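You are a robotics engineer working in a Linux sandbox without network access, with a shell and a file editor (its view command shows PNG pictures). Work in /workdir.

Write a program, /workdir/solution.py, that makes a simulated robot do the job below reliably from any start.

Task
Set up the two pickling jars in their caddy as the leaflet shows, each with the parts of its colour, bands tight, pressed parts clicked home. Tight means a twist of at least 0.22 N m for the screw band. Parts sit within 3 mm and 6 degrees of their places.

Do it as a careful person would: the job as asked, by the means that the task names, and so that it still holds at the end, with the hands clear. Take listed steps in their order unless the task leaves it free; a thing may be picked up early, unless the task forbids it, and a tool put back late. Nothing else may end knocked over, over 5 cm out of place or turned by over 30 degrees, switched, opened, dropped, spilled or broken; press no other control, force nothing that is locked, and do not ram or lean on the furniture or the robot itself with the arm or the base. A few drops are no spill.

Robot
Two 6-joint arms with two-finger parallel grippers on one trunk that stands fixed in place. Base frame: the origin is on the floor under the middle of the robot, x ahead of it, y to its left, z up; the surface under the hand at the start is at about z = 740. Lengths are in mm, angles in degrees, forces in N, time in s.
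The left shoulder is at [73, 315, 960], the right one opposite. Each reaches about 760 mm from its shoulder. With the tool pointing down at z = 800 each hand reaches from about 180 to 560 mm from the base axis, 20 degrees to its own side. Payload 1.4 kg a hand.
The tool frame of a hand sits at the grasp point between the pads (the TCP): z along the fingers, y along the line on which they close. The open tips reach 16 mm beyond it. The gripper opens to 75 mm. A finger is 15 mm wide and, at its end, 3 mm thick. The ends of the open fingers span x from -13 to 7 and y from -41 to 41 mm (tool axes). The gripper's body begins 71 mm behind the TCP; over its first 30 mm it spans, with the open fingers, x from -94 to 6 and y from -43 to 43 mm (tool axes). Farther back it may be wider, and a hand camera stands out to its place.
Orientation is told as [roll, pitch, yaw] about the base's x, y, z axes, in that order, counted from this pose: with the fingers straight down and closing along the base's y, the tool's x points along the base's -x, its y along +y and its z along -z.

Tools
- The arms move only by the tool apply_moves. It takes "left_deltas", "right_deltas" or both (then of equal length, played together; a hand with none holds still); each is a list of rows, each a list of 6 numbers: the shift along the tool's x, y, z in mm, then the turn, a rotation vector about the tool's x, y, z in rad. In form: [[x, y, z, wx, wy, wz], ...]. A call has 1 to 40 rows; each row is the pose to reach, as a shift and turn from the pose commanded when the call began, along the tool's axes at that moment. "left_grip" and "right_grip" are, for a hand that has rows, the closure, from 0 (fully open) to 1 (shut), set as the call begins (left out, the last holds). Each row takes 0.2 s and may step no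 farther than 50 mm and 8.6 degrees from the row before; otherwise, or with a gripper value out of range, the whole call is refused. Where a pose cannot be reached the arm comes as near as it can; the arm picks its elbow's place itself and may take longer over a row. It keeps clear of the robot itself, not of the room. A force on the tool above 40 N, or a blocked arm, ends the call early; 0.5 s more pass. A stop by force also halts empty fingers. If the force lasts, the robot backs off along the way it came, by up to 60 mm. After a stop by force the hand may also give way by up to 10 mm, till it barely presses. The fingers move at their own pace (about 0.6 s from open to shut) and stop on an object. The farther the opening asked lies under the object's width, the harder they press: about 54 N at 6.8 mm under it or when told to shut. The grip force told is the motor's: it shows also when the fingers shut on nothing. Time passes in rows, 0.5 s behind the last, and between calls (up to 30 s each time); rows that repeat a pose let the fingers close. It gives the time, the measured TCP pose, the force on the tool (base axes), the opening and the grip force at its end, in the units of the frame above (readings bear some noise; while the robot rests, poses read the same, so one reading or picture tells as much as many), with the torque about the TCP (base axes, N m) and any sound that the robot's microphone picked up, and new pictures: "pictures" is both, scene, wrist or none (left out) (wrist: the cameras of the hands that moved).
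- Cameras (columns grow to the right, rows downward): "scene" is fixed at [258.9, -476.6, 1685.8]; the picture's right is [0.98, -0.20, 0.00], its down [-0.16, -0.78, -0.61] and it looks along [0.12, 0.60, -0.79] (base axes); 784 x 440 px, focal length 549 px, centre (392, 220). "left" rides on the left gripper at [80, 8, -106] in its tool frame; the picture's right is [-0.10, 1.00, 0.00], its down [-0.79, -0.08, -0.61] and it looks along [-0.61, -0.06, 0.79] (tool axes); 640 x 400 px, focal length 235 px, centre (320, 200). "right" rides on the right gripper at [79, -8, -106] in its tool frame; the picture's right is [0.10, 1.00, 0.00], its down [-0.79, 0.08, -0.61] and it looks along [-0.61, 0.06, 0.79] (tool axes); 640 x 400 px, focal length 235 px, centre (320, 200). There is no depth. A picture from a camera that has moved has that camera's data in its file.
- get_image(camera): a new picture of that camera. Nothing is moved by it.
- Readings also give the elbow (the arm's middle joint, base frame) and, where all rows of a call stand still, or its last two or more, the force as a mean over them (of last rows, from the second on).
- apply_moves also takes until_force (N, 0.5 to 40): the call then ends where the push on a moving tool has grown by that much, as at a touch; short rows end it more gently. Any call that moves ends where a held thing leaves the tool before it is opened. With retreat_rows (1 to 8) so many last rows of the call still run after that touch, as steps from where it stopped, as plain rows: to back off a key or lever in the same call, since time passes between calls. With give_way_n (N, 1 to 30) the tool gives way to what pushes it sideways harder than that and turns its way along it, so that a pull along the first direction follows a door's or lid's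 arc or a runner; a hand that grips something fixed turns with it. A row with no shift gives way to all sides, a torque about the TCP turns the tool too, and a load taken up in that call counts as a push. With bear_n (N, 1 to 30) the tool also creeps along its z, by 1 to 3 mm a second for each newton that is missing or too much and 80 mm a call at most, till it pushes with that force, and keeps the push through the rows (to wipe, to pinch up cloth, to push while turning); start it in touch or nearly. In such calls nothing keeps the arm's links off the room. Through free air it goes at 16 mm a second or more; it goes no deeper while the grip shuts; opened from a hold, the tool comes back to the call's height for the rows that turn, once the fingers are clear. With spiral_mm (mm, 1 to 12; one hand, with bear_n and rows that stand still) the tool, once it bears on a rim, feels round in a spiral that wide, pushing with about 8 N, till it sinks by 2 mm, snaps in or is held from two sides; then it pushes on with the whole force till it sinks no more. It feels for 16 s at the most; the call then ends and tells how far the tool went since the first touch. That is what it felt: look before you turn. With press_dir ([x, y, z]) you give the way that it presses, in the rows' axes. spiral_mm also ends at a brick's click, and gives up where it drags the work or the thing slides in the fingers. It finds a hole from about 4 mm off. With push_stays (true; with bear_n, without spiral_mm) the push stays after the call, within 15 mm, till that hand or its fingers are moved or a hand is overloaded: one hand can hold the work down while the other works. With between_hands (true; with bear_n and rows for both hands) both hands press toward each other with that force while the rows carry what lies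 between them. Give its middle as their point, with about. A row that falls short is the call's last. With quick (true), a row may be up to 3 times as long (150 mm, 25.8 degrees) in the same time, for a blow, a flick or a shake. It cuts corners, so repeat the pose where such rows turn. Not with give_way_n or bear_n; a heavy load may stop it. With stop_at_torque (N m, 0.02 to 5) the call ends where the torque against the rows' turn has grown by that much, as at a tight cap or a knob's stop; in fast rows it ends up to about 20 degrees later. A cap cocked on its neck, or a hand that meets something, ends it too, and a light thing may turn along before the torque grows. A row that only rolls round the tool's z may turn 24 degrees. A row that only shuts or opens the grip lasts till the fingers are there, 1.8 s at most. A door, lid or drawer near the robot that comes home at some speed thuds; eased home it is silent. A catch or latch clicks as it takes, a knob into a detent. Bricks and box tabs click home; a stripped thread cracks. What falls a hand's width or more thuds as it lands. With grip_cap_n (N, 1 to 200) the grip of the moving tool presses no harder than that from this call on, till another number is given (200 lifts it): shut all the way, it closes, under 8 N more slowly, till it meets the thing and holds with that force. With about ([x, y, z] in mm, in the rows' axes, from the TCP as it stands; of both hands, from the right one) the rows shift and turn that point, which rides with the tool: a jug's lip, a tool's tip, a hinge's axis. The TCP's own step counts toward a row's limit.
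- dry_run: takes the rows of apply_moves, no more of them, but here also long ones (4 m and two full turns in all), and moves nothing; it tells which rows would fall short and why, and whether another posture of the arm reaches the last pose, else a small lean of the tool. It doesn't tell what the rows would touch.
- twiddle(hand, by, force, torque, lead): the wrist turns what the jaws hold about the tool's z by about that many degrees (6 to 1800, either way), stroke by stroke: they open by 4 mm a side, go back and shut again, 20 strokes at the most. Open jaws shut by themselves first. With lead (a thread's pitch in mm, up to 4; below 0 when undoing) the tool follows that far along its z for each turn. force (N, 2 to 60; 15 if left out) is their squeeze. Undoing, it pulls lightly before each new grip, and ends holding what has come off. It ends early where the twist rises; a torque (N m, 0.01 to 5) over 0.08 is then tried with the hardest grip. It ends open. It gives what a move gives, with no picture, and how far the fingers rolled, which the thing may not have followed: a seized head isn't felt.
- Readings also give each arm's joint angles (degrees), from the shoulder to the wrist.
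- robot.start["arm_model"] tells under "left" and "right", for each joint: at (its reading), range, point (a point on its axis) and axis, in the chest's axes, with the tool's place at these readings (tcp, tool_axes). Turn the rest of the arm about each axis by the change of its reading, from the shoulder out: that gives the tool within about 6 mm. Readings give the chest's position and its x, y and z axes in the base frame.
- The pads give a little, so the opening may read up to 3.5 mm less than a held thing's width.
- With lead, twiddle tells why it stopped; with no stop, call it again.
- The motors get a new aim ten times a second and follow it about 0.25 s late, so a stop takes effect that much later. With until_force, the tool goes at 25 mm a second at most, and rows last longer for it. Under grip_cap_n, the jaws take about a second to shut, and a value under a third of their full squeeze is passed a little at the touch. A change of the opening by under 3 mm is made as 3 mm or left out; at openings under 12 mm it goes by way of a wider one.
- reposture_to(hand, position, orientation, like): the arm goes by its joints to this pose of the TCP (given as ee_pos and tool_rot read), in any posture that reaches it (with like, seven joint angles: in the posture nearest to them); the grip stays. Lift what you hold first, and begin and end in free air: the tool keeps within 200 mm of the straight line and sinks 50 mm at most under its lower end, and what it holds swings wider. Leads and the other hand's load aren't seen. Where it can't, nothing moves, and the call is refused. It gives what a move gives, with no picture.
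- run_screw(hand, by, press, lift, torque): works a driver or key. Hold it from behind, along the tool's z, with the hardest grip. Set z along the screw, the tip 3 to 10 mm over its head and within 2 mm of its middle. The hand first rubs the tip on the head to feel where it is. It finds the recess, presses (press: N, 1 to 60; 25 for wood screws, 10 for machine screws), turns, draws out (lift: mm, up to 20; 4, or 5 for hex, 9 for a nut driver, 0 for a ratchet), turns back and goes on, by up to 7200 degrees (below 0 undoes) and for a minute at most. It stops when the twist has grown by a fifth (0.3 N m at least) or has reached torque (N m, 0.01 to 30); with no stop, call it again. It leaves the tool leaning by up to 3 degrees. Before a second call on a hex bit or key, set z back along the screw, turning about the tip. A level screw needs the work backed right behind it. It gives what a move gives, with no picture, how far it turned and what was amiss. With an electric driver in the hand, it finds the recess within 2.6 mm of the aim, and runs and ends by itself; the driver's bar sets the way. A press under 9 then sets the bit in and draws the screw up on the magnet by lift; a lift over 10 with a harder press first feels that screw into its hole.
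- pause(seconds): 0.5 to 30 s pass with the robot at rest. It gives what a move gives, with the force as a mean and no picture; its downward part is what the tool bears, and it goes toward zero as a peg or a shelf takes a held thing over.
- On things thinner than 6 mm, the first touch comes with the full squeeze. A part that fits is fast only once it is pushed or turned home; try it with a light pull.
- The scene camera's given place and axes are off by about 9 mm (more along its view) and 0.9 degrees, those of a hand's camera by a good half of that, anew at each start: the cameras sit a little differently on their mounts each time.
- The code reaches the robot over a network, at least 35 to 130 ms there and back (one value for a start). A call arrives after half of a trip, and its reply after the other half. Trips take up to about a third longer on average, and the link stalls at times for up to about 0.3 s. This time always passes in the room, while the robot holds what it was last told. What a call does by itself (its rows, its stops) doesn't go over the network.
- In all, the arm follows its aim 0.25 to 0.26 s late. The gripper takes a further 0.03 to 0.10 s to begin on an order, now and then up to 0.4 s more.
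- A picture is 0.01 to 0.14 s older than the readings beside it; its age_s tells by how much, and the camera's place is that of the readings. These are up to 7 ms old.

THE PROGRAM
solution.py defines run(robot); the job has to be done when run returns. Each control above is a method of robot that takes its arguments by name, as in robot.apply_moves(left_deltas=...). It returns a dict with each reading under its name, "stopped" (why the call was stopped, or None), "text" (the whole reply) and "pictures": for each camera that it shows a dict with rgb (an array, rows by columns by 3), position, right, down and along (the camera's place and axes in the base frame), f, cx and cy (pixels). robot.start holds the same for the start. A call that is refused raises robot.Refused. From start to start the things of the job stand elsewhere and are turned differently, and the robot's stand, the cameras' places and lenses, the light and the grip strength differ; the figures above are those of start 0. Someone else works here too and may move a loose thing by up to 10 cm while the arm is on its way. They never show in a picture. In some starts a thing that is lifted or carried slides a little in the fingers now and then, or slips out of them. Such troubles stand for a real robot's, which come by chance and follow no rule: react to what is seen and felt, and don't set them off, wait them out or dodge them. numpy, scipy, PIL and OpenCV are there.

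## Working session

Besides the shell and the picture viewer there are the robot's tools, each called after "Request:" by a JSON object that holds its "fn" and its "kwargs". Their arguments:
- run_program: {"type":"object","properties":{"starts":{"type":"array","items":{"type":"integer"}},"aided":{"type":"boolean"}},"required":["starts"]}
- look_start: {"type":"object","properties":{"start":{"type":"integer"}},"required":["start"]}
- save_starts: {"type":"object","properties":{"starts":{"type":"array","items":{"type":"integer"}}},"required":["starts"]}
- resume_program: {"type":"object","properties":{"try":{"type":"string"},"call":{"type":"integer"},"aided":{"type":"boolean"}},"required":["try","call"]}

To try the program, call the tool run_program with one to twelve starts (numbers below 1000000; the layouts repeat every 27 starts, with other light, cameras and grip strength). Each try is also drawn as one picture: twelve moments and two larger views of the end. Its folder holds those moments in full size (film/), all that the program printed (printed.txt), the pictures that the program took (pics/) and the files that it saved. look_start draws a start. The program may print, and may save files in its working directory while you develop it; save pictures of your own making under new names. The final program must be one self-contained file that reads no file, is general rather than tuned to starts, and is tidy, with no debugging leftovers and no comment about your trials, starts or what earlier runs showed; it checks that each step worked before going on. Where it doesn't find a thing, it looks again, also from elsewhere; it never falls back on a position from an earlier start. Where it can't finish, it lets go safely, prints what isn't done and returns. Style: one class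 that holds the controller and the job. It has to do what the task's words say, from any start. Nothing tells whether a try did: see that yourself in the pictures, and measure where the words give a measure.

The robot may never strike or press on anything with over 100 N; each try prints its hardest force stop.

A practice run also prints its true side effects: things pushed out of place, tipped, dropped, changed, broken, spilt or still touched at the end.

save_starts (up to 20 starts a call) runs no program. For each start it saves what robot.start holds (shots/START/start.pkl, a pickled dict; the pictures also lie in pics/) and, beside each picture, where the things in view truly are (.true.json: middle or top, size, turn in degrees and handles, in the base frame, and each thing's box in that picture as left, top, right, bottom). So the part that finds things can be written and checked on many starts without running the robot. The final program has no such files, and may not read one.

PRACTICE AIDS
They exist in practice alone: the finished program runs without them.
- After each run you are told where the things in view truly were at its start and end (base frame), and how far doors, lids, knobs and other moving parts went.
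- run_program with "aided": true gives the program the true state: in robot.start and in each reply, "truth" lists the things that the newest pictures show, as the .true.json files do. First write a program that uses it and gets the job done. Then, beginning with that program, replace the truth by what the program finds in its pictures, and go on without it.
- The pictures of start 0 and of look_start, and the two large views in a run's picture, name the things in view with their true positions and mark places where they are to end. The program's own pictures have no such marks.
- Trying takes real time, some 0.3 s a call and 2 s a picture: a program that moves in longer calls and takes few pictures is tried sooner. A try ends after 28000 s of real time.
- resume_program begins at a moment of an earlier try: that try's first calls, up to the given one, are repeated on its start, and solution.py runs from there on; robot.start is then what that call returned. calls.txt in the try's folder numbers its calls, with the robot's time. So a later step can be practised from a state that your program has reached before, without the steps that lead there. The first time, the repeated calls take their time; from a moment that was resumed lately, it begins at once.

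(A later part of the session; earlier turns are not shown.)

```bash
cd /workdir; cat src/e_model.py src/f_move.py
```

```text
# ---------------------------------------------------------------- the job

SIDES = ("left", "right")
COLOURS = ("purple", "orange")
STACK = ("jar", "weight", "lid", "band", "grommet", "airlock", "bell", "cap")
PICKLES = {"purple": "cabbage", "orange": "carrot"}
PLAIN = {"caddy": "brown", "weight": "white", "bell": "white", "band": "metal",
         "tamper": "wood", "holder": "wood", "block": "wood"}
MAP = np.stack(np.meshgrid(np.arange(100, 1200, 10.0), np.arange(-1000, 1000, 10.0), TABLE, indexing="ij"), -1)[:, :, 0]


# How a part is held: its width, the lowest height of the fingertips, the squeeze, its weight, the best lean of the
# fingers with its leeway, and the most roll, in degrees. Where it goes: on what and how high; how far above that place it
# meets the mouth, below which height it stays in when let go, and at which it is let go or rests under the given push.
# How it lies: the height of its widest section, and the tilts at which it can rest, the usual one first.
COLUMNS = "width floor squeeze weight lean leeway roll on height depth stays rest push waist tilts".split()
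PARTS = {kind: Record(**dict(zip(COLUMNS, row))) for kind, row in {
    "jar": (50, 91, 200, 3.8, -10, 25, 0, "caddy", 10, 24, 2.8, 0, 2, 50, (0,)),
    "weight": (13.6, 15, 30, 0.4, -20, 10, 10, "jar", 73.3, 29, 4.3, 1.5, 0, 5, (0, 90, 128)),
    "lid": (23.8, 9, 40, 0, -10, 25, 0, "jar", 97, 5, 2.8, 0, 6, 6, (0, 141, 180)),
    "band": (58, 2.5, 40, 0, -5, 20, 0, "jar", 92.3, 12, 9.2, 6.2, 4, 7, (0, 90, 180)),
    "grommet": (22, 9.5, 6, 0, -10, 20, 20, "lid", 10.5, 7.5, 3, 2, 6, 12.5, (0, 56, 90, 180)),
    "airlock": (33, 30, 30, 0, -10, 20, 0, "grommet", 2.5, 14.5, 11.5, 5, 0, 38, (90, 180)),
    "bell": (22, 24, 15, 0, -10, 25, 30, "airlock", 26, 34, 14.3, 11.5, 0, 17, (0, 90, 180)),
    "cap": (39, 2.5, 30, 0, -10, 20, 0, "airlock", 49, 11, 8, 1, 4, 6, (0, 90, 180)),
    "tamper": (22, 83, 30, 0.2, -20, 25, 0, "caddy", 10, 24, 2.8, 0, 2, 89, (0, 90))}.items()}
CLICKING = ("grommet", "airlock", "cap")
FASTENED = CLICKING + ("band",)
TIGHT = 0.4
RELAY, HOPELESS = 5, 60
INNER_VIEWS = [(280, 300, 950, -25, 3), (300, 110, 950, -5, 0), (450, 120, 980, -35, -20), (440, 310, 980, -5, -15)]
OUTER_VIEWS = [(470, 500, 980, 10, -18), (300, 500, 950, 35, 0)]


def ancestors(thing):
    return [thing] + ancestors(thing.parent) if hasattr(thing, "kind") else []


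def title(thing):
    return f"{thing.jar} {thing.kind}" if thing.jar else thing.kind


def tilt(pose):
    return np.degrees(np.arccos(np.clip(pose[2, 2], -1, 1)))


def pad_height(thing, pitch):
    """How high above a part's foot the pads take it: to fit it, or to set it upright."""
    part, tips = PARTS[thing.kind], 7 * (abs(np.cos(pitch)) + abs(np.sin(pitch)))
    if not thing.righting:
        return part.floor + tips
    return np.where(np.cos(pitch) > 0, np.maximum(part.waist, 2.5 + tips), np.minimum(part.waist, thing.form.height - 2.5 - tips))


def standing(yaw=0.0):
    return frame(R=spin(2, yaw))


def resting(kind, tilt, yaws):
    """Poses of a thing on the plane z = 0, its middle above the origin and its top tipped toward each yaw."""
    form, angle = SHAPES[kind], np.radians(tilt)
    height = max((s.r * np.sin(angle) + (form.height / 2 - s.z) * np.cos(angle)).max() for s in form.hull)
    return list(frame(height * UP, spin(2, np.asarray(yaws)) @ spin(1, angle)) @ frame(-form.middle))


def stances(kind, upset=False):
    """The poses in which a thing may lie on the table: as it is laid out or, after a fall, all."""
    turns, tilts = SHAPES[kind].turns, PARTS[kind].tilts[:None if upset else 1] if kind in PARTS else (0,)
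    return [pose for tilt in tilts for pose in resting(kind, tilt, np.radians(
        np.arange(0, 360 / turns, 7.5) if turns else np.arange(0, 360, 15 if tilt % 180 else 360)))]


class Mishap(Exception):
    """A move did not go as planned."""


class DeadEnd(Mishap):
    """Trying the same again would not help."""


class Pickler:
    """The controller and the job."""

    def __init__(self, robot):
        self.robot = robot
        self.covariance = np.zeros((0, 0))
        self.nodes, self.chance = [], np.random.default_rng(0)
        self.arms = [self.new_arm(side, robot.start) for side in SIDES]
        self.things = [self.new_thing(kind, colour) for kind in STACK for colour in COLOURS]
        self.caddy, self.tamper, self.holder = (self.new_thing(kind) for kind in ("caddy", "tamper", "holder"))
        self.things += [self.caddy, self.tamper, self.holder, self.new_thing("block"), self.new_thing("block")]
        self.stand_tamper()
        self.leaflet, self.active, self.order = None, self.arms[0], []
        self.table = np.zeros(MAP.shape[:2], bool)
        self.table_edges = np.zeros((0, 3))

    # ------------------------------------------------------------ the model and its filter

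    def new_slot(self, covariance):
        size = len(self.covariance)
        self.covariance = np.pad(self.covariance, (0, len(covariance)))
        self.covariance[size:, size:] = covariance
        return slice(size, size + len(covariance))

    def new_node(self, parent, local, covariance, **rest):
        slot = self.new_slot(covariance)
        self.nodes.append(Record(parent=parent, local=local, slot=slot, loose=np.zeros((6, 6)), **rest))
        return self.nodes[-1]

    def new_thing(self, kind, colour=None):
        shade = PICKLES[colour] if kind == "jar" else PLAIN.get(kind, colour)
        return self.new_node(None, frame(), np.zeros((6, 6)), kind=kind, jar=colour, shade=shade, form=SHAPES[kind],
                             known=False, sought=False, upset=False, seen=None, misses=0, snags=0, fast=False, done=False,
                             righting=False, width=0, faces=np.zeros(4))

    def new_arm(self, side, start):
        geometry = arm_geometry(start["arm_model"][side], np.round(start["chest position"]))
        foot = geometry.points[0]
        base = self.new_node(None, frame(foot), doubt((15, 6, 6), (0.4, 0.8, 0.01)))
        arm = Record(side=side, geometry=geometry, base=base, errors=np.zeros(JOINT_DOUBT.shape), held=None,
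                     slot=self.new_slot(np.diag(JOINT_DOUBT.ravel() ** 2)), slack=np.zeros(6), load=np.zeros(3),
                     outward=np.sign(foot[1]), opening=start[side + "_gripper_width"], bias=np.zeros(6), out=False,
                     green=np.array([0.0, -0.18, 4.7]), shut=False, goal=np.zeros(6), shunned=[])
        arm.q = arm.command = self.joints_read(arm, start)
        arm.present = arm.q, arm.slack
        picture = start["pictures"][side]
        axes = Rotation.from_matrix(np.c_[picture["right"], picture["down"], picture["along"]]).as_matrix()
        mount = inverse(tool_at(geometry, arm.q)) @ frame(picture["position"], axes)
        arm.camera = self.new_node(arm, mount, doubt(5, 0.5))
        arm.fingers = self.new_node(arm, frame(), np.zeros((6, 6)), kind="fingers", form=SHAPES["fingers"], shade="dark")
        return arm

    @staticmethod
    def joints_read(arm, reply):
        """The joint readings, sharpened by the finer reading of the tool's position."""
        q = arm.geometry.sign * (np.radians(reply[arm.side + "_joint angles"])[JOINTS] - REST)
        poses = links(arm.geometry, q)
        rates = np.cross(joint_axes(poses), poses[6, :3, 3] - poses[:6, :3, 3])
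        return q + rates @ np.linalg.solve(rates.T @ rates + 2e4 * np.eye(3), reply[arm.side + "_ee_pos"] - poses[6, :3, 3])

    def locate(self, node):
        """A node's pose in the base frame, and how the filter's state moves it. An arm stands for its tool."""
        if node is None:
            return np.eye(4), np.zeros((6, len(self.covariance)))
        if hasattr(node, "geometry"):
            T, rates = self.locate(node.base)
            terms = error_terms(node.geometry, node.q, node.load, node.slack)
            poses = T @ frame(-node.geometry.points[0]) @ links(node.geometry, node.q + (terms * node.errors).sum(0))
            axes = joint_axes(poses)
            screws = np.c_[np.cross(poses[:6, :3, 3], axes), axes].T
            rates[:, node.slot] = (screws[:, None] * terms).reshape(6, -1)
            return poses[6], rates
        T, rates = self.locate(node.parent)
        T = T @ node.local
        rates[:, node.slot] = adjoint(T)
        return T, rates

    def pose(self, node):
        if node is None or hasattr(node, "geometry"):
            return self.locate(node)[0]
        return self.pose(node.parent) @ node.local

    def middle(self, thing):
        return apply(self.pose(thing), thing.form.middle[None])[0]

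    def relative(self, origin, node):
        (A, origin_rates), (B, rates) = self.locate(origin), self.locate(node)
        return inverse(A) @ B, adjoint(inverse(B)) @ (rates - origin_rates)

    def attach(self, thing, parent, local, covariance, loose=np.zeros((6, 6))):
        """Starts a thing's estimate anew, at a pose in its parent's frame; loose is how it may shift unnoticed."""
        thing.parent, thing.local, thing.loose, thing.known, thing.misses = parent, local, loose, True, 0
        self.covariance[thing.slot], self.covariance[:, thing.slot] = 0, 0
        self.covariance[thing.slot, thing.slot] = covariance

    def stand_tamper(self):
        self.attach(self.tamper, self.holder, frame(HOLDER_FLOOR * UP), doubt((0.7, 0.7, 0.3), (1.5, 1.5, 0)))
        self.tamper.known, self.tamper.upset = self.holder.known, False

    def put_on_table(self, thing, pose, shift, turn):
        axes = np.kron(np.eye(2), pose[:3, :3])
        turns = bool(thing.form.turns or abs(pose[2, 2]) < 0.95)
        self.attach(thing, None, pose, axes.T @ doubt((shift, shift, 0.1), (0.1, 0.1, turn * turns)) @ axes,
                    axes.T @ doubt((3, 3, 0), (0, 0, turns * min(200 / thing.form.radius, 8))) @ axes)

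    def assume(self, arm, q, slack):
        """Takes a new posture; the drift of the joints fades with the way gone."""
        keep = np.exp(-abs(q - arm.q).sum() / np.radians(25) - 0.03)
        drift = np.arange(6, 12) + arm.slot.start
        arm.q, arm.slack = q, slack
        arm.errors[1] *= keep
        self.covariance[drift] *= keep
        self.covariance[:, drift] *= keep
        self.covariance[drift, drift] += (1 - keep ** 2) * JOINT_DOUBT[1] ** 2

    def correct(self, origin, node, fitted):
        """The iterated update of the filter by a pose that was fitted to a picture."""
        H, b, total = fitted.H, fitted.b, np.zeros(len(self.covariance))
        for _ in range(3):
            A, rates = self.relative(origin, node)
            gain = self.covariance @ rates.T @ np.linalg.inv(np.eye(6) + H @ rates @ self.covariance @ rates.T)
            change = gain @ (b - H @ (pose_to_step(inverse(fitted.A) @ A) - rates @ total)) - total
            total += change
            steps = step_to_pose(np.array([change[other.slot] for other in self.nodes]))
            for other, step in zip(self.nodes, steps):
                other.local = other.local @ step
            for arm in self.arms:
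                arm.errors += change[arm.slot].reshape(JOINT_DOUBT.shape)
            if abs(change).max() < 0.5:
                break
        self.covariance -= gain @ H @ rates @ self.covariance
        self.covariance = (self.covariance + self.covariance.T) / 2

    # ------------------------------------------------------------ seeing

    def new_view(self, arm, picture):
        view = Record(arm=arm, q=arm.q, slack=arm.slack, opening=arm.opening, rgb=picture["rgb"], f=picture["f"],
                      centre=np.array([picture["cx"], picture["cy"]]) - 0.5, mask=np.zeros(picture["rgb"].shape[:2], bool))
        view.mask = gripper_mask(view, inverse(arm.camera.local), view.opening)
        arm.green = develop(view, arm.green)
        return view

    def recall(self, view):
        """Puts the arm of the model where it stood for a picture, and gives the camera's pose."""
        if view.arm.q is not view.q:
            self.assume(view.arm, view.q, view.slack)
        return self.pose(view.arm.camera)

    def visible(self, view, thing, points, A, absent=None):
        """Which points of a thing neither the gripper nor any known thing hides, but for the absent one."""
        P = apply(A, points)
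        if thing.kind == "fingers":
            return in_sight(view, P, False) & (points[:, 2] > -45)
        at_tool = apply(view.arm.camera.local, P)
        between = (abs(at_tool[:, 1]) < view.opening / 2 + 1) & (length(at_tool) < 60)
        seen = in_sight(view, P, ~between)
        camera = self.pose(view.arm.camera)
        for other in self.things:
            if other.known and other is not absent and seen.any():
                B = inverse(A) if other is thing else inverse(self.pose(other)) @ camera
                seen[seen] = ~hidden(other.form, apply(B, P[seen]), B[:3, 3])
        return seen

    def backdrop(self, view, thing):
        """Points, in the camera's frame, on the edges of what a part belongs on, and how clearly each of them shows."""
        places, marks = [], []
        for other in ancestors(self.seat_of(thing)[0])[:2]:
            A = self.relative(view.arm.camera, other)[0]
            points, tangents = edges(view, other.form, A)
            uv, normal, _ = pixel_rates(view, A, points, tangents)
            offsets, clear = edge_steps(view, uv, normal, 1.5)
            seen = self.visible(view, other, points, A, thing)
            places.append(apply(A, points[seen]))
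            marks.append((clear * (abs(offsets) < 0.8))[seen])
        return np.vstack(places), np.concatenate(marks)

    def observe(self, view, thing, start=None, thorough=False):
        """Fits a thing to a picture and learns from it. True if it's there, False if not, None if out of sight."""
        expected, rates = self.relative(view.arm.camera, thing)
        spread, loose = rates @ self.covariance @ rates.T, thing.loose * (4 if thorough else 1)
        start = expected if start is None else start
        trials = [(start, spread, False), (start, spread, True)] + [(start, spread + loose, True)] * bool(loose.any())
        if thorough:
            steps = self.chance.multivariate_normal(np.zeros(6), spread + loose, 16, check_valid="ignore")
            trials += [(A, spread + loose, True) for A in start @ step_to_pose(steps)]
        best, mistakable = None, thing.shade in COLOURS and thing.parent and not (thing.done or thing.fast)
        backdrop, marks = self.backdrop(view, thing) if mistakable else (None, None)
        for A, covariance, coarse in trials:
            fitted = fit(view, thing.form, thing.shade, A, expected, covariance,
                         lambda points, A: self.visible(view, thing, points, A), coarse)
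            if fitted and mistakable:
                behind = hidden(thing.form, apply(inverse(fitted.A), backdrop), inverse(fitted.A)[:3, 3])
                fitted.merit -= 2 * max(marks[behind].sum() / (behind.sum() + 6) - 0.3, 0)
            margin = 0.03 if covariance is spread or not thing.parent else 0.14
< truncated lines 276-433 >
...ings:
            T = self.pose(thing)
            near = length(points - apply(T, thing.form.middle[None])[0]) < thing.form.bound + within
            if near.any():
                result[near] = np.minimum(result[near], distance(thing.form, apply(inverse(T), points[near])))
        return result

    def missing(self):
        return [thing for thing in self.things if not thing.known and thing.parent is None]

    def mark(self, thing, known):
        """Notes a thing as found or as lost, with all that sits on it."""
        for other in self.things:
            if thing in ancestors(other):
                other.known, other.sought = known, False

    def lose(self, thing):
        """Notes that a part has fallen, somewhere below the place where it was."""
        self.put_on_table(thing, frame([*self.middle(thing)[:2], TABLE]), 5, 5)
        thing.known, thing.sought, thing.upset, thing.fast = False, False, True, False

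    def confirm(self, view, thing):
        """Searches a picture thoroughly for a thing that it didn't show at once; gives it up after repeated misses."""
        if thing.known and thing.seen is False:
            thing.seen = self.observe(view, thing, thorough=True)
            thing.misses = 0 if thing.seen else thing.misses + 1
            if thing.misses > 2 and thing.parent is None:
                self.mark(thing, False)
            elif thing.misses > 2 and thing.parent not in self.arms and not (thing.fast or thing.done):
                self.lose(thing)
        return thing.known and thing.seen is not False

    def follow_changes(self, view):
        """Gives up the places of things that a picture doesn't show there, and looks for all that is missing."""
        camera = self.recall(view)
        for thing in self.things:
            if thing.seen:
                thing.misses = 0
            elif thing.seen is False and thing.parent is None and thing.fitted.count > 30:
                place = (silhouette(view, thing.form.tinted, inverse(camera) @ thing.local) > 0) & ~view.mask
                bare = place.sum() > 40 and tint(view, "table")[place].mean() > 150
                thing.misses += 3 if bare else thing.size > 25 and thing.fitted.coloured < 0.4
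                self.mark(thing, thing.misses < 3)
        if self.missing():
            self.find(self.missing(), [view])

    def make_sense(self, views):
        """Builds the model from the pictures of the survey."""
        for view in views:
            self.observe(view, view.arm.fingers, thorough=True)
        for view in views:
            view.mask = gripper_mask(view, inverse(view.arm.camera.local), view.opening)
        self.find_caddy(views)
        if not self.caddy.known:
            return
        self.map_table(views)
        self.find_leaflet(views)
        for coloured in (False, False, True, True):
            wanted = [thing for thing in self.missing() if coloured or thing.shade not in COLOURS]
            if wanted:
                self.find(wanted, views)
                for view in views:
                    self.observe_all(view)
        self.table[:] = False
        self.map_table(views)
        self.find_leaflet(views)


    # ------------------------------------------------------------ moving

    def take(self, reply):
        """Takes in the readings of a reply."""
        for arm in self.arms:
            q = self.joints_read(arm, reply)
            if abs(q - arm.q).max() > 0.002 or arm is self.active:
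                self.assume(arm, q, np.clip(arm.slack + (q - arm.q) / np.radians(0.2), -1, 1))
            arm.present, arm.opening = (arm.q, arm.slack), reply[arm.side + "_gripper_width"]
            arm.force = np.array(reply.get(arm.side + "_mean force", reply[arm.side + "_ft_force"]))
            arm.moment = np.array(reply[arm.side + "_moment"])

    def return_to_present(self):
        """Puts the arms of the model back, after earlier pictures were recalled."""
        for arm in self.arms:
            self.assume(arm, *arm.present)

    def send(self, arm, commands, opening=None, **options):
        """Plays rows of joint commands, in as many calls as they need; gives the last reply."""
        self.active, commands = arm, subdivided(arm.geometry, arm.command, commands)
        if opening is not None:
            options[arm.side + "_grip"], arm.shut = 1 - opening / OPEN, opening == 0
        for first in range(0, len(commands), 40):
            part = commands[first:first + 40]
            rows = pose_to_step(inverse(tool_at(arm.geometry, arm.command)) @ tool_at(arm.geometry, part))
            reply = self.robot.apply_moves(**{arm.side + "_deltas": rows.tolist()}, **options)
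            self.take(reply)
            arm.command = part[-1]
            if arm.held and arm.held.kind in CLICKING and "snap" in reply.get("heard", ""):
                arm.held.fast = True
            if reply["stopped"] or "out of reach" in reply["text"]:
                arm.command, arm.bias = arm.q, np.zeros(6)
                if reply["stopped"] and "stop_at_torque" in options:
                    break
                raise Mishap(reply["stopped"] or "the arm can't get there")
        return reply

    def true_links(self, arm, q):
        errors = (error_terms(arm.geometry, q, arm.load, arm.slack) * arm.errors).sum(-2)
        return self.pose(arm.base) @ frame(-arm.geometry.points[0]) @ links(arm.geometry, q + errors)

    def joints_to(self, arm, T):
        """The joint readings at which the tool truly stands at T."""
        q = true = joints_for(arm.geometry, frame(arm.geometry.points[0]) @ inverse(self.pose(arm.base)) @ T)
        for _ in range(2):
            q = true - (error_terms(arm.geometry, q, arm.load, arm.slack) * arm.errors).sum(-2)
        return q

    def yielding(self, arm, force, point=None, twist=0.0):
        """How far the command has to lead the joints for the tool to exert a force and a twist about the vertical."""
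        poses = self.true_links(arm, arm.q)
        point = poses[6, :3, 3] if point is None else point
        return (torques(poses, point, force) + np.multiply.outer(twist, joint_axes(poses)[:, 2])) / STIFFNESS

    def follow(self, arm, postures, speed, **options):
        """Moves through free air along postures, with the command ahead by what friction and load hold back."""
        path = np.vstack([arm.q, paced(arm.geometry, [arm.q, *postures], speed)])
        lead, commands, run = arm.command - arm.q, [], np.zeros(6)
        for step, q in zip(np.diff(path, axis=0), path[1:]):
            run = np.where(run * step > 0, run, 0) + step
            steady = arm.bias + FRICTION * np.sign(step) - self.yielding(arm, arm.load)
            lead = lead + (steady - lead) * np.minimum(abs(step) / (2 * FRICTION), 1)
            commands.append(q + lead)
        reply = self.send(arm, commands, **options)
        arm.bias = arm.bias + 0.4 * (abs(run) > 4 * FRICTION) * np.clip(path[-1] - arm.q, -0.02, 0.02)
        return reply

    def shortfall(self, arm, q, T):
        """By how many mm a posture, kept within the joints' limits, misses a pose."""
        tool = self.true_links(arm, np.clip(q, *arm.geometry.limits.T))[..., 6, :, :]
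        return length(apply(tool, FINGER) - apply(T, FINGER)).max(-1)

    def glide(self, arm, goal, speed=12, **options):
        """Moves the tool along a straight line."""
        start = self.pose(arm)
        step, shares = pose_to_step(inverse(start) @ goal), np.linspace(0, 1, 7)[1:, None]
        tools = start @ step_to_pose(shares * step)
        postures = self.joints_to(arm, tools)
        if self.shortfall(arm, postures, tools).max() > 6:
            raise Mishap("a pose is out of reach")
        return self.follow(arm, postures, speed, **options)

    def settle(self, arm, goal, sideways, upward, tries=4):
        """Repeats a short move until the held thing's foot, or else the pads, are within these tolerances."""
        point = np.r_[arm.held.local[:3, 3] if arm.held else PAD, 1]
        for _ in range(tries):
            tool = self.pose(arm)
            miss, turn = (tool - goal) @ point, pose_to_step(inverse(tool) @ goal)[3:]
            if length(miss[:2]) < sideways and abs(miss[2]) < upward and length(turn) < 0.025:
                break
            self.glide(arm, goal)

    def grip(self, arm, opening, force=200):
        """Sets the fingers and waits for them."""
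        self.send(arm, [arm.command], opening, grip_cap_n=force)
        for _ in range(4):
            before = arm.opening
            self.send(arm, [arm.command] * 2)
            if abs(arm.opening - before) < 0.5:
                break

    def look(self, arm):
        """Takes a picture with a hand's camera and brings the model up to date."""
        view = self.new_view(arm, self.robot.get_image(camera=arm.side)["pictures"][arm.side])
        if arm.opening > OPEN - 1:
            self.observe(view, arm.fingers)
        self.observe_all(view)
        if sum(thing.size * (1 if thing.seen else -1) for thing in self.things if thing.seen is not None) < 0:
            drift = np.arange(6, 12) + arm.slot.start
            self.covariance[drift, drift] += (8 * JOINT_DOUBT[1]) ** 2
            self.observe_all(view)
        self.follow_changes(view)
        return view

    def clearance(self, arm, q, balls, ignored=(), touched=(), alone=False):
        """The least gap between the arm and its surroundings, for each posture.

        The fingers alone may come near the things in touched, where None stands for the table.
        """
        poses = self.true_links(arm, q)
        P = np.concatenate([apply(poses[..., 6, :, :], balls[:, :3]), arm_balls(poses)], axis=-2)
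        radii = np.r_[balls[:, 3], ARM_RADII]
        fingers = 100 * (np.arange(len(radii)) < 2 * len(FINGER_BALLS))
        things = [thing for thing in self.things if thing not in ignored and thing is not arm.held]
        gaps = [P[..., 2] - TABLE + fingers * (None in touched),
                self.room(P, [thing for thing in things if thing not in touched]),
                self.room(P, [thing for thing in things if thing in touched]) + fingers]
        gaps += [edge[2] + (100 if abs(edge[1]) > 0.7 else 0) - P[..., :2] @ edge[:2]
                 for edge in self.table_edges if edge[0] > -0.7]
        if self.leaflet is not None:
            x, y, z = np.moveaxis(apply(inverse(self.leaflet), P), -1, 0)
            gaps.append(np.max([0.48 * z - 0.88 * x, abs(y) - LEAFLET[0, 1], z - LEAFLET[2, 2], -x], axis=0) - 8)
        other = self.true_links(self.other(arm), self.other(arm).q)
        centres = np.vstack([apply(other[6], np.array([[-15, 0, -30], [-44, 0, -100], [60, 0, -115]])), arm_balls(other)])
        gaps += [length(P - centre) - radius for centre, radius in zip(centres, (70, 75, 60, 60, 50, 50)) if not alone]
        return np.minimum((np.min(gaps, axis=0) - radii).min(-1), trunk_gap(arm.geometry, q, balls))

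    def other(self, arm):
        return self.arms[arm is self.arms[0]]

    def balls(self, arm):
        """Balls that fill the hand and mark the corners of what it holds."""
        load = apply(arm.held.local, corners(arm.held.form)) if arm.held else np.zeros((0, 3))
        return np.vstack([hand_balls(arm.opening), np.pad(load, ((0, 0), (0, 1)))])

    def withdraw(self, arm):
        """Takes the hand straight up, or back where it can't rise, until it is clear of everything."""
        for _ in range(4):
            tool, balls = self.pose(arm), self.balls(arm)
            now, steps = self.clearance(arm, arm.q, balls), np.arange(6, 127, 6.0)
            ways = UP - np.multiply.outer([0, 0.5, 1.5, 9], tool[:3, 2])
            goals = frame((ways / length(ways)[:, None])[:, None] * steps[:, None]) @ tool
            q = self.joints_to(arm, goals)
            gaps = self.clearance(arm, q, balls)
            rank = np.arange(len(ways))[:, None]
            fine = ((gaps > now - 1.5) | (rank == 0)) & (self.shortfall(arm, q, goals) < 3)
            worth = np.where(np.logical_and.accumulate(fine, axis=1), np.minimum(gaps, 15) - steps / 30 - rank, -np.inf)
            if now > 10 or worth.max() < now + 1:
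                break
            self.glide(arm, goals.reshape(-1, 4, 4)[worth.argmax()])

    def route(self, arm, goal):
        """The shortest clear path to a posture, by way of raised and drawn back postures at both ends."""
        balls = self.balls(arm)
        ends = np.array([arm.q, goal])
        tools, gaps = self.true_links(arm, ends)[:, 6], self.clearance(arm, ends, balls)
        tips = tools[:, :3, 3]

        def spare(start, end):
            q = np.linspace(start, end, int(abs(end - start).sum() / 0.04) + 3)
            away = length(self.true_links(arm, q)[:, None, 6, :3, 3] - tips)
            return (self.clearance(arm, q, balls) - np.minimum((gaps - 2 + 0.2 * away).min(1), 22)).min()

        vias = []
        for end, tool in zip(ends, tools):
            inward = (arm.geometry.points[0] - tool[:3, 3]) * [1, 1, 0]
            inward /= length(inward)
            across = np.cross(inward, UP)
            shifts = list(product(range(0, 241, 30), range(0, 241, 40), (0, -0.25)))
            postures = self.joints_to(arm, np.array([
                frame(tool[:3, 3] + up * UP + back * inward, Rotation.from_rotvec(swing * across).as_matrix() @ tool[:3, :3])
                for up, back, swing in shifts]))
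            postures[0] = end
            vias.append([Record(q=q, cost=up + 0.8 * back - 300 * swing, end=end, spare=None)
                         for q, (up, back, swing) in zip(postures, shifts)
                         if joint_margin(arm.geometry, q) > 0.05 or up == back == swing == 0])
        tested = 0
        for a, b in sorted(product(*vias), key=lambda pair: pair[0].cost + pair[1].cost + 60 * length(pair[0].q - pair[1].q)):
            for via in (a, b):
                via.spare = spare(via.end, via.q) if via.spare is None else via.spare
            if min(a.spare, b.spare) > 0:
                if spare(a.q, b.q) > 0:
                    return [a.q, b.q, goal]
                tested += 1
                if tested > 1500:
                    break
        raise Mishap("no clear path")

    def travel(self, arm, goal):
        """Takes the tool to a pose along a clear path, once the other arm is out of the way."""
        if self.other(arm).out:
            self.park(self.other(arm))
        arm.out, arm.goal, self.active = True, self.joints_to(arm, goal), arm
        self.withdraw(arm)
        self.follow(arm, self.route(arm, arm.goal), 25 if arm.held else 40)

    def park(self, arm):
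        pitch = np.radians(lean(self.pose(arm))) if arm.held and arm.held.kind == "jar" else 0.0
        goal = hand_pose((235, 400 * arm.outward, 985), 0.5 * arm.outward, pitch)
        self.withdraw(arm)
        self.follow(arm, self.route(arm, self.joints_to(arm, goal)), 40)
        arm.out = False
```

```bash
cd /workdir; sed -n 272,440p src/e_model.py
```

```text
            if fitted and mistakable:
                behind = hidden(thing.form, apply(inverse(fitted.A), backdrop), inverse(fitted.A)[:3, 3])
                fitted.merit -= 2 * max(marks[behind].sum() / (behind.sum() + 6) - 0.3, 0)
            margin = 0.03 if covariance is spread or not thing.parent else 0.14
            if fitted and (not best or fitted.merit > best.merit + margin and (fitted.count > 40 or covariance is spread)):
                best = fitted
            if best and best.merit > 0.45 + 0.1 * thorough:
                break
        thing.fitted = best
        if not best or best.merit < (0.4 if thing.kind == "fingers" else -0.08 if thing.parent in self.arms else 0):
            return False if best else None
        if misfit(best, expected, spread) > 25:
            self.covariance[thing.slot, thing.slot] += loose
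        self.correct(view.arm.camera, thing, best)
        if thing.kind == "jar":
            self.read_label(view, thing)
        return True

    def observe_all(self, view):
        """Fits the things that appear large enough, the largest first, and notes which were seen."""
        camera = self.recall(view)
        for thing in self.things:
            thing.seen, thing.size = None, thing.form.bound * view.f / length(self.pose(thing)[:3, 3] - camera[:3, 3])
        for thing in sorted(self.things, key=lambda thing: -thing.size):
            if thing.known and thing.size > 7 and not (thing.done and thing.kind in ("weight", "bell")):
                thing.seen = self.observe(view, thing)

    def read_label(self, view, jar):
        """Gathers for each face of a jar how surely it shows the label, a band lighter than the strips beside it."""
        A = self.relative(view.arm.camera, jar)[0]
        spots = LABEL + np.array([[[x, 0, z] for x in np.linspace(-16, 16, 13)] for z in (-16, -8, 8, 16)])
        for face in range(4):
            eye = inverse(A @ standing(face * np.pi / 2))[:3, 3] - LABEL
            points = spots @ spin(2, face * np.pi / 2).T
            seen = self.visible(view, jar, points.reshape(-1, 3), A).reshape(4, -1).all(0)
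            if -eye[1] > 0.3 * length(eye) and seen.sum() > 3:
                light = np.log(sample(view.rgb, project(view, apply(A, points[:, seen])))[..., 1:] + 4).mean(-1)
                contrast = min(np.median(light[1] - light[0]), np.median(light[2] - light[3]))
                jar.faces[face] = np.clip(jar.faces[face] + np.clip(contrast / 0.15 - 1.3, -1, 1) * seen.mean(), -4, 4)

    def face_label(self, jar):
        """Turns a jar's frame to its likeliest label, and tells whether that is sure."""
        best = jar.faces.argmax()
        turn = adjoint(standing(best * np.pi / 2))
        jar.local, jar.faces = jar.local @ standing(best * np.pi / 2), np.roll(jar.faces, -best)
        jar.loose = turn.T @ jar.loose @ turn
        self.covariance[jar.slot] = turn.T @ self.covariance[jar.slot]
        self.covariance[:, jar.slot] = self.covariance[:, jar.slot] @ turn
        return jar.faces[0] - jar.faces[1:].max() > 1.4

    def covered(self, view, camera, shade):
        """The pixels taken by the gripper, by known things, and by surroundings that may look like this shade."""
        image = np.zeros(view.mask.shape, np.uint8)
        for thing in self.things:
            if thing.known:
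                image |= silhouette(view, patches(thing.form.hull), inverse(camera) @ self.pose(thing))
        if shade in ("white", "metal", "wood"):
            image |= silhouette(view, [(np.vstack([LEAFLET, LEAFLET * [1, 1, 0]]), 1)], inverse(camera) @ self.leaflet)
        if shade in ("white", "metal"):
            image |= self.on_table(on_plane(view, camera, np.dstack(np.indices(image.shape)[::-1]), TABLE)) < 0
        return grown(image, 2) | view.mask

    def find_caddy(self, views):
        """Finds the caddy in pictures of cameras that may still be far off, and sets those right by it."""
        caddy, found = self.caddy, []
        for view in views:
            found += sightings(view, self.recall(view), caddy.form, caddy.shade, stances("caddy"), view.mask)
        found = sorted((s for s in found if s.overlap > 0.65), key=lambda s: -s.overlap * s.shown ** 2)
        for s in found:
            s.pose = inverse(s.camera) @ s.pose
        for s in found:
            pose = self.recall(s.view) @ s.pose
            ways = [s.pose, s.pose @ standing(np.pi)]
            if not caddy.known:
                votes = [sum(sample(tint(s.view, colour), project(s.view, apply(A, np.array(list(product(
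                    x + np.arange(-20, 21, 5), TAG_Y + np.arange(-20, 21, 4), [34])))))[None]).mean()
                    * (colour == "purple") for colour, x in POCKETS.items()) for A in ways]
                if max(votes) > 25:
                    start = ways[np.argmax(votes)]
                    pose = self.recall(s.view) @ start
                    self.put_on_table(caddy, frame([*pose[:2, 3], TABLE], spin(2, heading(pose[:3, 0]))), 40, 10)
                    caddy.known = bool(self.observe(s.view, caddy, start))
            elif length(pose[:2, 3] - caddy.local[:2, 3]) < 90:
                self.observe(s.view, caddy, ways[int(pose[:3, 0] @ caddy.local[:3, 0] < 0)])

    def map_table(self, views):
        """Marks where the table was seen, and takes the outline of that."""
        for view in views:
            P = apply(inverse(self.recall(view)), MAP)
            green = sample(tint(view, "table"), project(view, P)) > 200
            self.table |= green & in_sight(view, P) & (length(P) < 1000)
        solid_part = cv2.morphologyEx(np.uint8(self.table), cv2.MORPH_OPEN, np.ones((5, 5), np.uint8))
        _, labels, boxes, _ = cv2.connectedComponentsWithStats(solid_part)
        if len(boxes) > 1:
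            cells = np.float32(MAP[labels == 1 + boxes[1:, 4].argmax()][:, :2])
            box = cv2.boxPoints(cv2.minAreaRect(cells)).astype(float)
            middles = (box + np.roll(box, 1, axis=0)) / 2
            normals = (middles - box.mean(0)) / length(middles - box.mean(0))[:, None]
            self.table_edges = np.c_[normals, (normals * middles).sum(1)]

    def on_table(self, points):
        """How far points lie inside the table's outline."""
        return (self.table_edges[:, 2] - points[..., :2] @ self.table_edges[:, :2].T).min(-1)

    def find_leaflet(self, views):
        """Searches the pose at which the leaflet's margin is white, with no white just beyond it."""
        across, up = LEAFLET[0] - LEAFLET[1], LEAFLET[2] - LEAFLET[1]

        def border(inset):
            u, v = np.array([(a, b) for a, b in product(np.linspace(0, 1, 9), np.linspace(0, 1, 5))
                             if a in (0, 1) or b == 0]).T[:, :, None]
            return (LEAFLET[1] + u * across + v * up
                    + inset * ((1 - 2 * u) * across / length(across) + (1 - 2 * v) * up / length(up)))

        cameras = [inverse(self.recall(view)) for view in views]
        best, spans = np.array([750, self.pose(self.caddy)[1, 3], 0]), np.array([300, 360, 0.6])
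        for count, gap in ((25, 30), (9, 14), (9, 8), (9, 5)):
            grid = best + spans * np.array(list(product(np.linspace(-1, 1, count), repeat=3)))
            poses = frame(np.c_[grid[:, :2], np.full(len(grid), TABLE)], spin(2, grid[:, 2]))
            score = np.zeros(len(grid))
            for sign in (1, -1):
                points = apply(poses, border(sign * gap)).astype(np.float32)
                for view, camera in zip(views, cameras):
                    P = apply(camera.astype(np.float32), points)
                    score += sign * (in_sight(view, P) * (sample(tint(view, "white"), project(view, P)) - 100)).sum(1)
            best, spans = grid[score.argmax()], spans * 3 / (count - 1)
        self.leaflet = poses[score.argmax()]

    def find(self, wanted, views):
        """Looks for things on the table; each goes to the spot at which most pictures show its shape."""
        groups = {(thing.kind, thing.shade, thing.upset): [] for thing in wanted}
        for view in views:
            camera = self.recall(view)
            covers = {shade: self.covered(view, camera, shade) for shade in {thing.shade for thing in wanted}}
            for (kind, shade, upset), found in groups.items():
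                form = SHAPES["stand" if kind == "holder" and self.tamper.parent is self.holder else kind]
                found += sightings(view, camera, form, shade, stances(kind, upset), covers[shade])
        choices = []
        for key, found in groups.items():
            for s in found:
                s.spot = apply(s.pose, SHAPES[key[0]].middle[None])[0]
                s.worth = (s.overlap - 0.3) ** 2 * s.shown * min(s.area / 200, 1)
            choices += [(s.overlap > 0.6, sum(t.worth for t in found if length(t.spot - s.spot) < 15) + s.worth, key, s)
                        for s in found if (s.overlap > 0.6 or key[0] == "airlock") and self.on_table(s.spot) > 0]
        for *_, key, s in sorted(choices, key=lambda choice: choice[:2], reverse=True):
            thing = next((t for t in wanted if not t.known and (t.kind, t.shade, t.upset) == key), None)
            room = self.room(np.vstack([s.spot, apply(s.pose, corners(SHAPES[key[0]]))]), [t for t in self.things if t.known])
            if (thing and room[0] > 6 and room.min() > -4
                    and self.covered(s.view, self.recall(s.view), None)[s.pixels].mean() < 0.4):
                before, thing.faces = thing.local if thing.local[2, 3] else s.pose, np.zeros(4)
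                if thing is self.caddy and s.pose[:3, 0] @ before[:3, 0] < 0:
                    s.pose = s.pose @ standing(np.pi)
                self.put_on_table(thing, s.pose, 5, 8)
                if self.observe(s.view, thing, inverse(s.camera) @ s.pose):
                    self.mark(thing, True)
                else:
                    thing.known, thing.local = False, before

    def room(self, points, things, within=90.0):
        """The distance of points from the nearest of these things, up to a limit."""
        result = np.full(points.shape[:-1], within)
        for thing in things:
            T = self.pose(thing)
            near = length(points - apply(T, thing.form.middle[None])[0]) < thing.form.bound + within
            if near.any():
                result[near] = np.minimum(result[near], distance(thing.form, apply(inverse(T), points[near])))
        return result

    def missing(self):
```

```bash
cd /workdir; cat src/d_hand.py src/g_plan.py
```

```text
# ---------------------------------------------------------------- the hand

PAD = np.array([-1.0, 0.0, 9.0])
TIP = np.array([-1.0, 0.0, 16.0])
HOOK = np.array([-5.0, 0.0, 13.0])
OPEN = 75.0
# Balls that fill the hand, as x, y, z and radius; a finger's y is counted from the face of its pad.
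FINGER_BALLS = np.array([
    [4, 1.5, 14, 2], [3, 2.5, 7, 3], [2, 3.5, -2, 4], [1, 4.5, -12, 5], [-2, 8, -27, 8], [-6, 11, -44, 12],
    [-7, 13, -62, 14], [-6, 1.5, 13, 2], [-10, 2, 6, 2.5], [-17, 2.5, -2, 3], [-25, 3, -11, 3.5], [-33, 4, -20, 4],
    [-44, 5, -32, 5], [-58, 5, -45, 6], [-75, 5, -55, 7], [-88, 4, -62, 6], [-25, 8, -40, 9], [-35, 10, -60, 12],
    [-58, 8, -62, 9]])
BODY_BALLS = np.array([[x, y, -86, 18] for x in (-10, -44, -78) for y in (-29, 0, 29)] + [
    [-44, 0, -122, 38], [-44, 0, -166, 42], [87, 0, -115, 25], [55, 0, -135, 18], [20, 0, -140, 18]])
ARM_RADII = np.array([45, 40, 40])


def hand_balls(opening):
    finger = FINGER_BALLS + [0, opening / 2, 0, 0]
    return np.vstack([finger, finger * [1, -1, 1, 1], BODY_BALLS])


def arm_balls(poses):
    """Centres of balls round the wrist and the forearm."""
    elbow, wrist = poses[..., 2, :3, 3], poses[..., 3, :3, 3]
    return np.stack([wrist, 0.7 * wrist + 0.3 * elbow, 0.4 * wrist + 0.6 * elbow], axis=-2)


def hand_pose(point, yaw, pitch):
    """The tool's pose with the pads at a point; below zero, pitch swings the fingers ahead."""
    return frame(point, spin(2, yaw) @ spin(1, pitch) @ DOWN) @ frame(-PAD)


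def lean(tool):
    """A tool's pitch in degrees."""
    return np.degrees(np.arctan2(tool[..., 2, 0], -tool[..., 2, 2]))


def rolled(tools, angles):
    """Tools turned about their pads so that one finger sinks and the other rises."""
    pads = apply(tools, PAD[None])[..., 0, :]
    turns = np.cross(tools[..., :3, 1], UP) * angles[..., None]
    return frame(pads, Rotation.from_rotvec(turns.reshape(-1, 3)).as_matrix().reshape(turns.shape + (3,))) @ frame(-pads) @ tools


def raised(T, height):
    return frame(np.multiply.outer(height, UP)) @ T


def joint_margin(geometry, q):
    return np.minimum(q - geometry.limits[:, 0], geometry.limits[:, 1] - q).min(-1)


def trunk_gap(geometry, q, balls):
    """How far the hand stays from the zone that the robot keeps clear round its trunk."""
    P = abs(apply(tool_at(geometry, q), balls[:, :3]))
    return (length(np.maximum(P - TRUNK, 0)) - balls[:, 3]).min(-1) - 32


def paced(geometry, postures, speed):
    """Rows of postures along a path, with a soft start and end, at a speed in mm a row."""
    postures = np.array(postures)
    turns = np.degrees(abs(np.diff(postures, axis=0)))
    shifts = length(np.diff(tool_at(geometry, postures)[:, :3, 3], axis=0))
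    way = np.r_[0, np.cumsum(np.max([turns.max(1) / 3, turns.sum(1) / 7, shifts / speed], axis=0) + 1e-6)]
    count = int(way[-1] + min(way[-1], 2) + 1)
    steps = np.minimum(np.minimum(np.arange(1, count + 1), np.arange(count, 0, -1)), 3)
    return np.column_stack([np.interp(np.cumsum(steps) * way[-1] / steps.sum(), way, q) for q in postures.T])


def subdivided(geometry, start, commands):
    """The commands within the joints' limits, with rows put in where a step would be too long."""
    commands = np.clip(np.vstack([start, commands]), *geometry.limits.T)
    tools = tool_at(geometry, commands)
    steps = pose_to_step(inverse(tools[:-1]) @ tools[1:])
    counts = 1 + np.maximum(length(steps[:, :3]) / 47, length(steps[:, 3:]) / 0.14).astype(int)
    return np.vstack([np.linspace(a, b, count + 1)[1:] for a, b, count in zip(commands, commands[1:], counts)])

    # ------------------------------------------------------------ planning

    @contextmanager
    def foreseen(self, thing):
        """Shows the model as it will be at a part's turn, with the earlier parts in their seats."""
        earlier = [(t, t.parent, t.local) for t in self.order[:self.order.index(thing)] if not t.done]
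        for other, *_ in earlier:
            other.parent, other.local = self.seat_of(other)
        try:
            yield
        finally:
            for other, parent, local in earlier:
                other.parent, other.local = parent, local

    def grasp_kinds(self, thing):
        """The tool's poses in a part's frame at which the pads hold it, and the leeway of their lean."""
        part = PARTS[thing.kind]
        sideways = thing.upset or part.tilts[0] > 0 and thing.parent is not self.seat_of(thing)[0]
        pitches = np.radians(np.arange(*(-180, 180) if thing.righting else (-130, 131) if sideways else (-60, 21), 5))
        yaws = np.radians(np.arange(0, 360, 15 if thing.form.turns else 360))
        kinds = hand_pose(pad_height(thing, pitches)[:, None] * UP, yaws[:, None], pitches)
        return kinds.reshape(-1, 4, 4), 45 if sideways else part.leeway

    def grasps(self, thing, pose, kinds, support, leeway, awkward=False):
        """For each arm and each kind of grasp of a part at a pose: its cost, and the tool's best pose for it.

        Awkward grasps are searched more finely, and may have one finger lower than the other.
        """
        part, on_end = PARTS[thing.kind], abs(pose[2, 2]) > 0.97
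        yaws = np.radians(np.arange(0, 360, 360 if thing.form.turns else 180 if not on_end else 5 if awkward else 15))
        most = awkward * (part.roll if on_end else 30)
        yaws, rolls = np.array(list(product(yaws, np.radians(np.arange(-most, most + 1, 10 if on_end else 5))))).T[:, :, None]
        tools = raised(rolled(pose @ standing(yaws) @ kinds, rolls), 7 * abs(rolls) * (not on_end))
        balls = hand_balls(min(thing.width + (10 if support else 16), OPEN))
        rise = part.depth - part.rest + 15 if support else 35
        middle = apply(pose, thing.form.middle[None])
        others = [t for t in self.things if t is not thing and t not in ancestors(support)]
        possible = (tools[..., 2, 2] < 0.1) & ((apply(tools, balls[:, :3])[..., 2] - balls[:, 3]).min(-1) > TABLE - 0.5)
        cost = np.full((2,) + possible.shape, np.inf)
        for arm, row in zip(self.arms, cost):
            fits = possible & (joint_margin(arm.geometry, joints_for(arm.geometry, tools)) > -0.05)
            q = self.joints_to(arm, raised(tools[fits], np.array([[0], [rise / 2], [rise]])))
            margin = np.degrees(joint_margin(arm.geometry, q).min(0))
            fits[fits], q, margin = margin > 8, q[:, margin > 8], margin[margin > 8]
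            if fits.any():
                gap = self.clearance(arm, q, balls, [thing], [None] + ancestors(support), alone=True).min(0)
                rays = (apply(tools[fits], arm.camera.local[None, :3, 3]) - middle) * np.linspace(0.15, 0.7, 7)[:, None]
                row[fits] = np.where(gap > 3, 0, np.inf) + (
                    8 * ramp(gap, 20, 0) ** 2 + 6 * ramp(margin, 30, 6) ** 2 + ((lean(tools[fits]) - part.lean) / leeway) ** 2
                    + (q[0, :, 5] / 1.6) ** 2 + (q[0, :, 4] / 0.6) ** 2 + 3 * ramp(self.room(middle + rays, others).min(1), 6, 0)
                    + sum(3 * np.exp(-(length(q[2] - goal) / 0.4) ** 2) for goal in arm.shunned))
        cost += (rolls / 0.2) ** 2
        if thing.kind == "band" and support:
            cost += sum(np.minimum(np.roll(cost, step, axis=1), 20) for step in (-2, -1, 1, 2)) / 8
        return Record(cost=cost.min(1).ravel(), tools=tools[cost.argmin(1), np.arange(len(kinds))].reshape(-1, 4, 4))

    def free_spots(self, thing):
        """Poses on the table, well apart, at which a part could be set down; a fallen one may be let go askew."""
        form, tilts = thing.form, PARTS[thing.kind].tilts
        cells = MAP[::2, ::2].reshape(-1, 3)
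        cells = cells[(self.on_table(cells) > 55) & (cells[:, 0] > 230) & (cells[:, 0] < 560) & (abs(cells[:, 1]) < 560)]
        room = self.room(cells + 8 * UP, [t for t in self.things if t is not thing], 120.0) - form.bound
        spots = []
        for cell, free in sorted(zip(cells, room), key=lambda pair: -min(pair[1], 45) + abs(pair[0][0] - 380) / 20):
            if free > 12 - form.height / 4 and all(length(cell - spot) > 70 for spot in spots):
                spots.append(cell)
        if thing.upset:
            spots = sorted(spots[:12], key=lambda spot: length(spot - self.middle(thing)))[:5]
            steady = np.degrees(np.arctan2(form.hull[0].r[0], form.height / 2))
            tilts = [t for t in tilts if t < 180] + [share * steady for share in (0.3, 0.6) if tilts[0] == 0]
        yaws = heading(self.pose(self.caddy)[:3, 0]) + np.radians(np.arange(0, 360, 30))
        return [frame(spot) @ stand for spot in spots for t in tilts[:None if thing.upset else 1]
                for stand in resting(thing.kind, t, yaws[:None if t or form.turns else 1])]

    def plan(self, thing, away=False):
        """The next leg of a part's way: to its seat, or to a spot on the table, for a new grasp or to put it away."""
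        part, pose, (support, seat) = PARTS[thing.kind], self.pose(thing), self.seat_of(thing)
        held = thing.parent in self.arms
        if not held:
            thing.righting = thing.upset and (tilt(pose) > 100 or 2 * thing.form.radius > part.width + 1)
            thing.width = 2 * thing.form.radius if thing.righting else part.width
        fresh, leeway = self.grasp_kinds(thing)

        def options(kinds, spots):
            return [self.grasps(thing, self.pose(support) @ seat, kinds, support, leeway)] + [
                self.grasps(thing, spot, kinds, None, leeway) for spot in spots]

        def onward(spots):
            if thing.upset:
                return [RELAY * (1 + tilt(spot) / 30) for spot in spots]
            with self.foreseen(thing):
                costs = np.array([end.cost for end in options(fresh, spots)])
            legs = np.array([(costs + row).min(1) for row in costs]) + RELAY
            best = np.minimum(legs[0], (legs[1:] + legs[0, 1:, None]).min(0, initial=np.inf))
            return list(np.minimum(best[1:], HOPELESS if away else np.inf))

        if held:
            kinds = inverse(thing.local)[None]
            kinds = kinds if thing.form.turns else standing(np.pi / 2 - heading(kinds[0, :3, 1])) @ kinds
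            start = Record(cost=np.array([0 if arm.held is thing else np.inf for arm in self.arms]), tools=[pose] * 2)
        else:
            kinds, start = fresh, self.grasps(thing, pose, fresh, thing.parent, leeway)
            if start.cost.min() > RELAY and thing.parent is None:
                start = self.grasps(thing, pose, fresh, None, leeway, awkward=True)
        ends, spots, rest = options(kinds, []), [], [np.inf if away or thing.righting else 0]
        reached = np.isfinite(start.cost).any()
        if reached and (start.cost + ends[0].cost).min() + rest[0] > RELAY + 2 and (away or not self.seated(thing)):
            spots = self.free_spots(thing)
            ends, rest = options(kinds, spots), rest + onward(spots)
        total = np.array([start.cost + end.cost + more for end, more in zip(ends, rest)])
        index, way = np.unravel_index(total.argmin(), total.shape)
        return Record(arm=self.arms[2 * way // total.shape[1]], grasp=inverse(pose) @ start.tools[way], reached=reached,
                      spot=spots[index - 1] if index else None, tool=ends[index].tools[way], cost=total[index, way])

    def plan_drag(self, thing):
        """How the shut fingers, hooked over a part's far rim or into a band, can draw it to where it can be gripped."""
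        pose, (kinds, leeway) = self.pose(thing), self.grasp_kinds(thing)
        body, others = apply(pose, corners(thing.form)), [t for t in self.things if t is not thing]
        foot = self.middle(thing) * [1, 1, 0]
        yaws, pitches, rolls = np.radians(list(product((-20, 0, 20), range(-65, -19, 5), range(-105, 106, 15)))).T
        best = Record(cost=np.inf)
        for arm, aside, far in product(self.arms, np.radians(range(-45, 46, 15)), (30, 45, 60)):
            way = heading(foot - arm.geometry.points[0]) + aside
            ahead = spin(2, way)[:, 0]
            rim = body[(body @ (ahead + 2 * UP)).argmax()]
            rim = foot + rim[2] * UP + ahead * (-thing.form.solids[-1].r[-1] if thing.kind == "band" else (rim - foot) @ ahead)
            slopes = frame(rim, spin(2, way + yaws) @ spin(1, pitches) @ DOWN)
            tools, shift = slopes @ frame(HOOK, spin(2, rolls)) @ frame(-TIP), -far * ahead
            q = self.joints_to(arm, frame([30 * UP, 0 * UP, shift / 2, shift, shift + 30 * UP])[:, None] @ tools)
            margin = np.degrees(joint_margin(arm.geometry, q).min(0))
            fits = margin > 6
            if fits.any() and self.room(body + np.linspace(0.2, 1, 5)[:, None, None] * shift, others).min() > 6:
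                gap = self.clearance(arm, q[:, fits], hand_balls(0), [thing], [None], alone=True).min(0)
                cost = (np.where(gap > 4, 8 * ramp(gap, 20, 0) ** 2, np.inf) + 6 * ramp(margin[fits], 30, 6) ** 2
                        + (6 * pitches ** 2 + 3 * np.cos(rolls) ** 2 + 12 * yaws ** 2)[fits] + far / 20 + 2 * aside ** 2
                        + min(self.grasps(thing, frame(shift) @ pose, kinds, None, leeway).cost.min(), HOPELESS))
                if cost.min() < best.cost:
                    best = Record(cost=cost.min(), arm=arm, shift=shift, touch=inverse(pose) @ tools[fits][cost.argmin()])
        return best

    def barred(self, thing):
        """Whether a part had better be fetched now, because it will be hard to get at when its turn comes."""
        with self.foreseen(thing):
            later = self.plan(thing)
        return not later.reached or later.cost > 2 * RELAY + 2 and min(later.cost - 2, HOPELESS) > self.plan(thing, True).cost

    def inspect(self, point, eyes, appeal=None):
        """Looks at a point with a free hand, from a place that appeals and is apart from the earlier ones in eyes."""
        choices = []
        for arm in self.arms:
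            yaws, pitches, ranges = np.array(list(product(range(-75, 76, 25), range(-45, 16, 15), (200, 240, 300, 400)))).T
            R = spin(2, heading(point - arm.geometry.points[0]) + np.radians(yaws)) @ spin(1, np.radians(pitches)) @ DOWN
            places = point - ranges[:, None] * (R @ [-0.3, 0, 0.95])
            tools = frame(places, R) @ frame(-arm.camera.local[:3, 3])
            q = self.joints_to(arm, tools)
            fits = (joint_margin(arm.geometry, q) > 0.15) & (self.clearance(arm, q, hand_balls(OPEN), alone=True) > 35)
            blind = self.room(point + (places - point)[:, None] * np.linspace(0.25, 0.7, 7)[:, None], self.things).min(1) < 3
            choices += [(min([200, *(length(eye - other) for other in eyes)]) / 150 - far / 400 + 0.2 * (arm is self.active)
                         + (appeal(eye) if appeal else 2 * (eye - point)[2] / far) - hid, arm, tool, eye)
                        for tool, eye, far, hid in zip(tools[fits], places[fits], ranges[fits], blind[fits]) if not arm.held]
        if not choices:
            return self.look(self.active)
        _, arm, tool, eye = max(choices, key=lambda choice: choice[0])
        eyes.append(eye)
        self.travel(arm, tool)
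        return self.look(arm)
```

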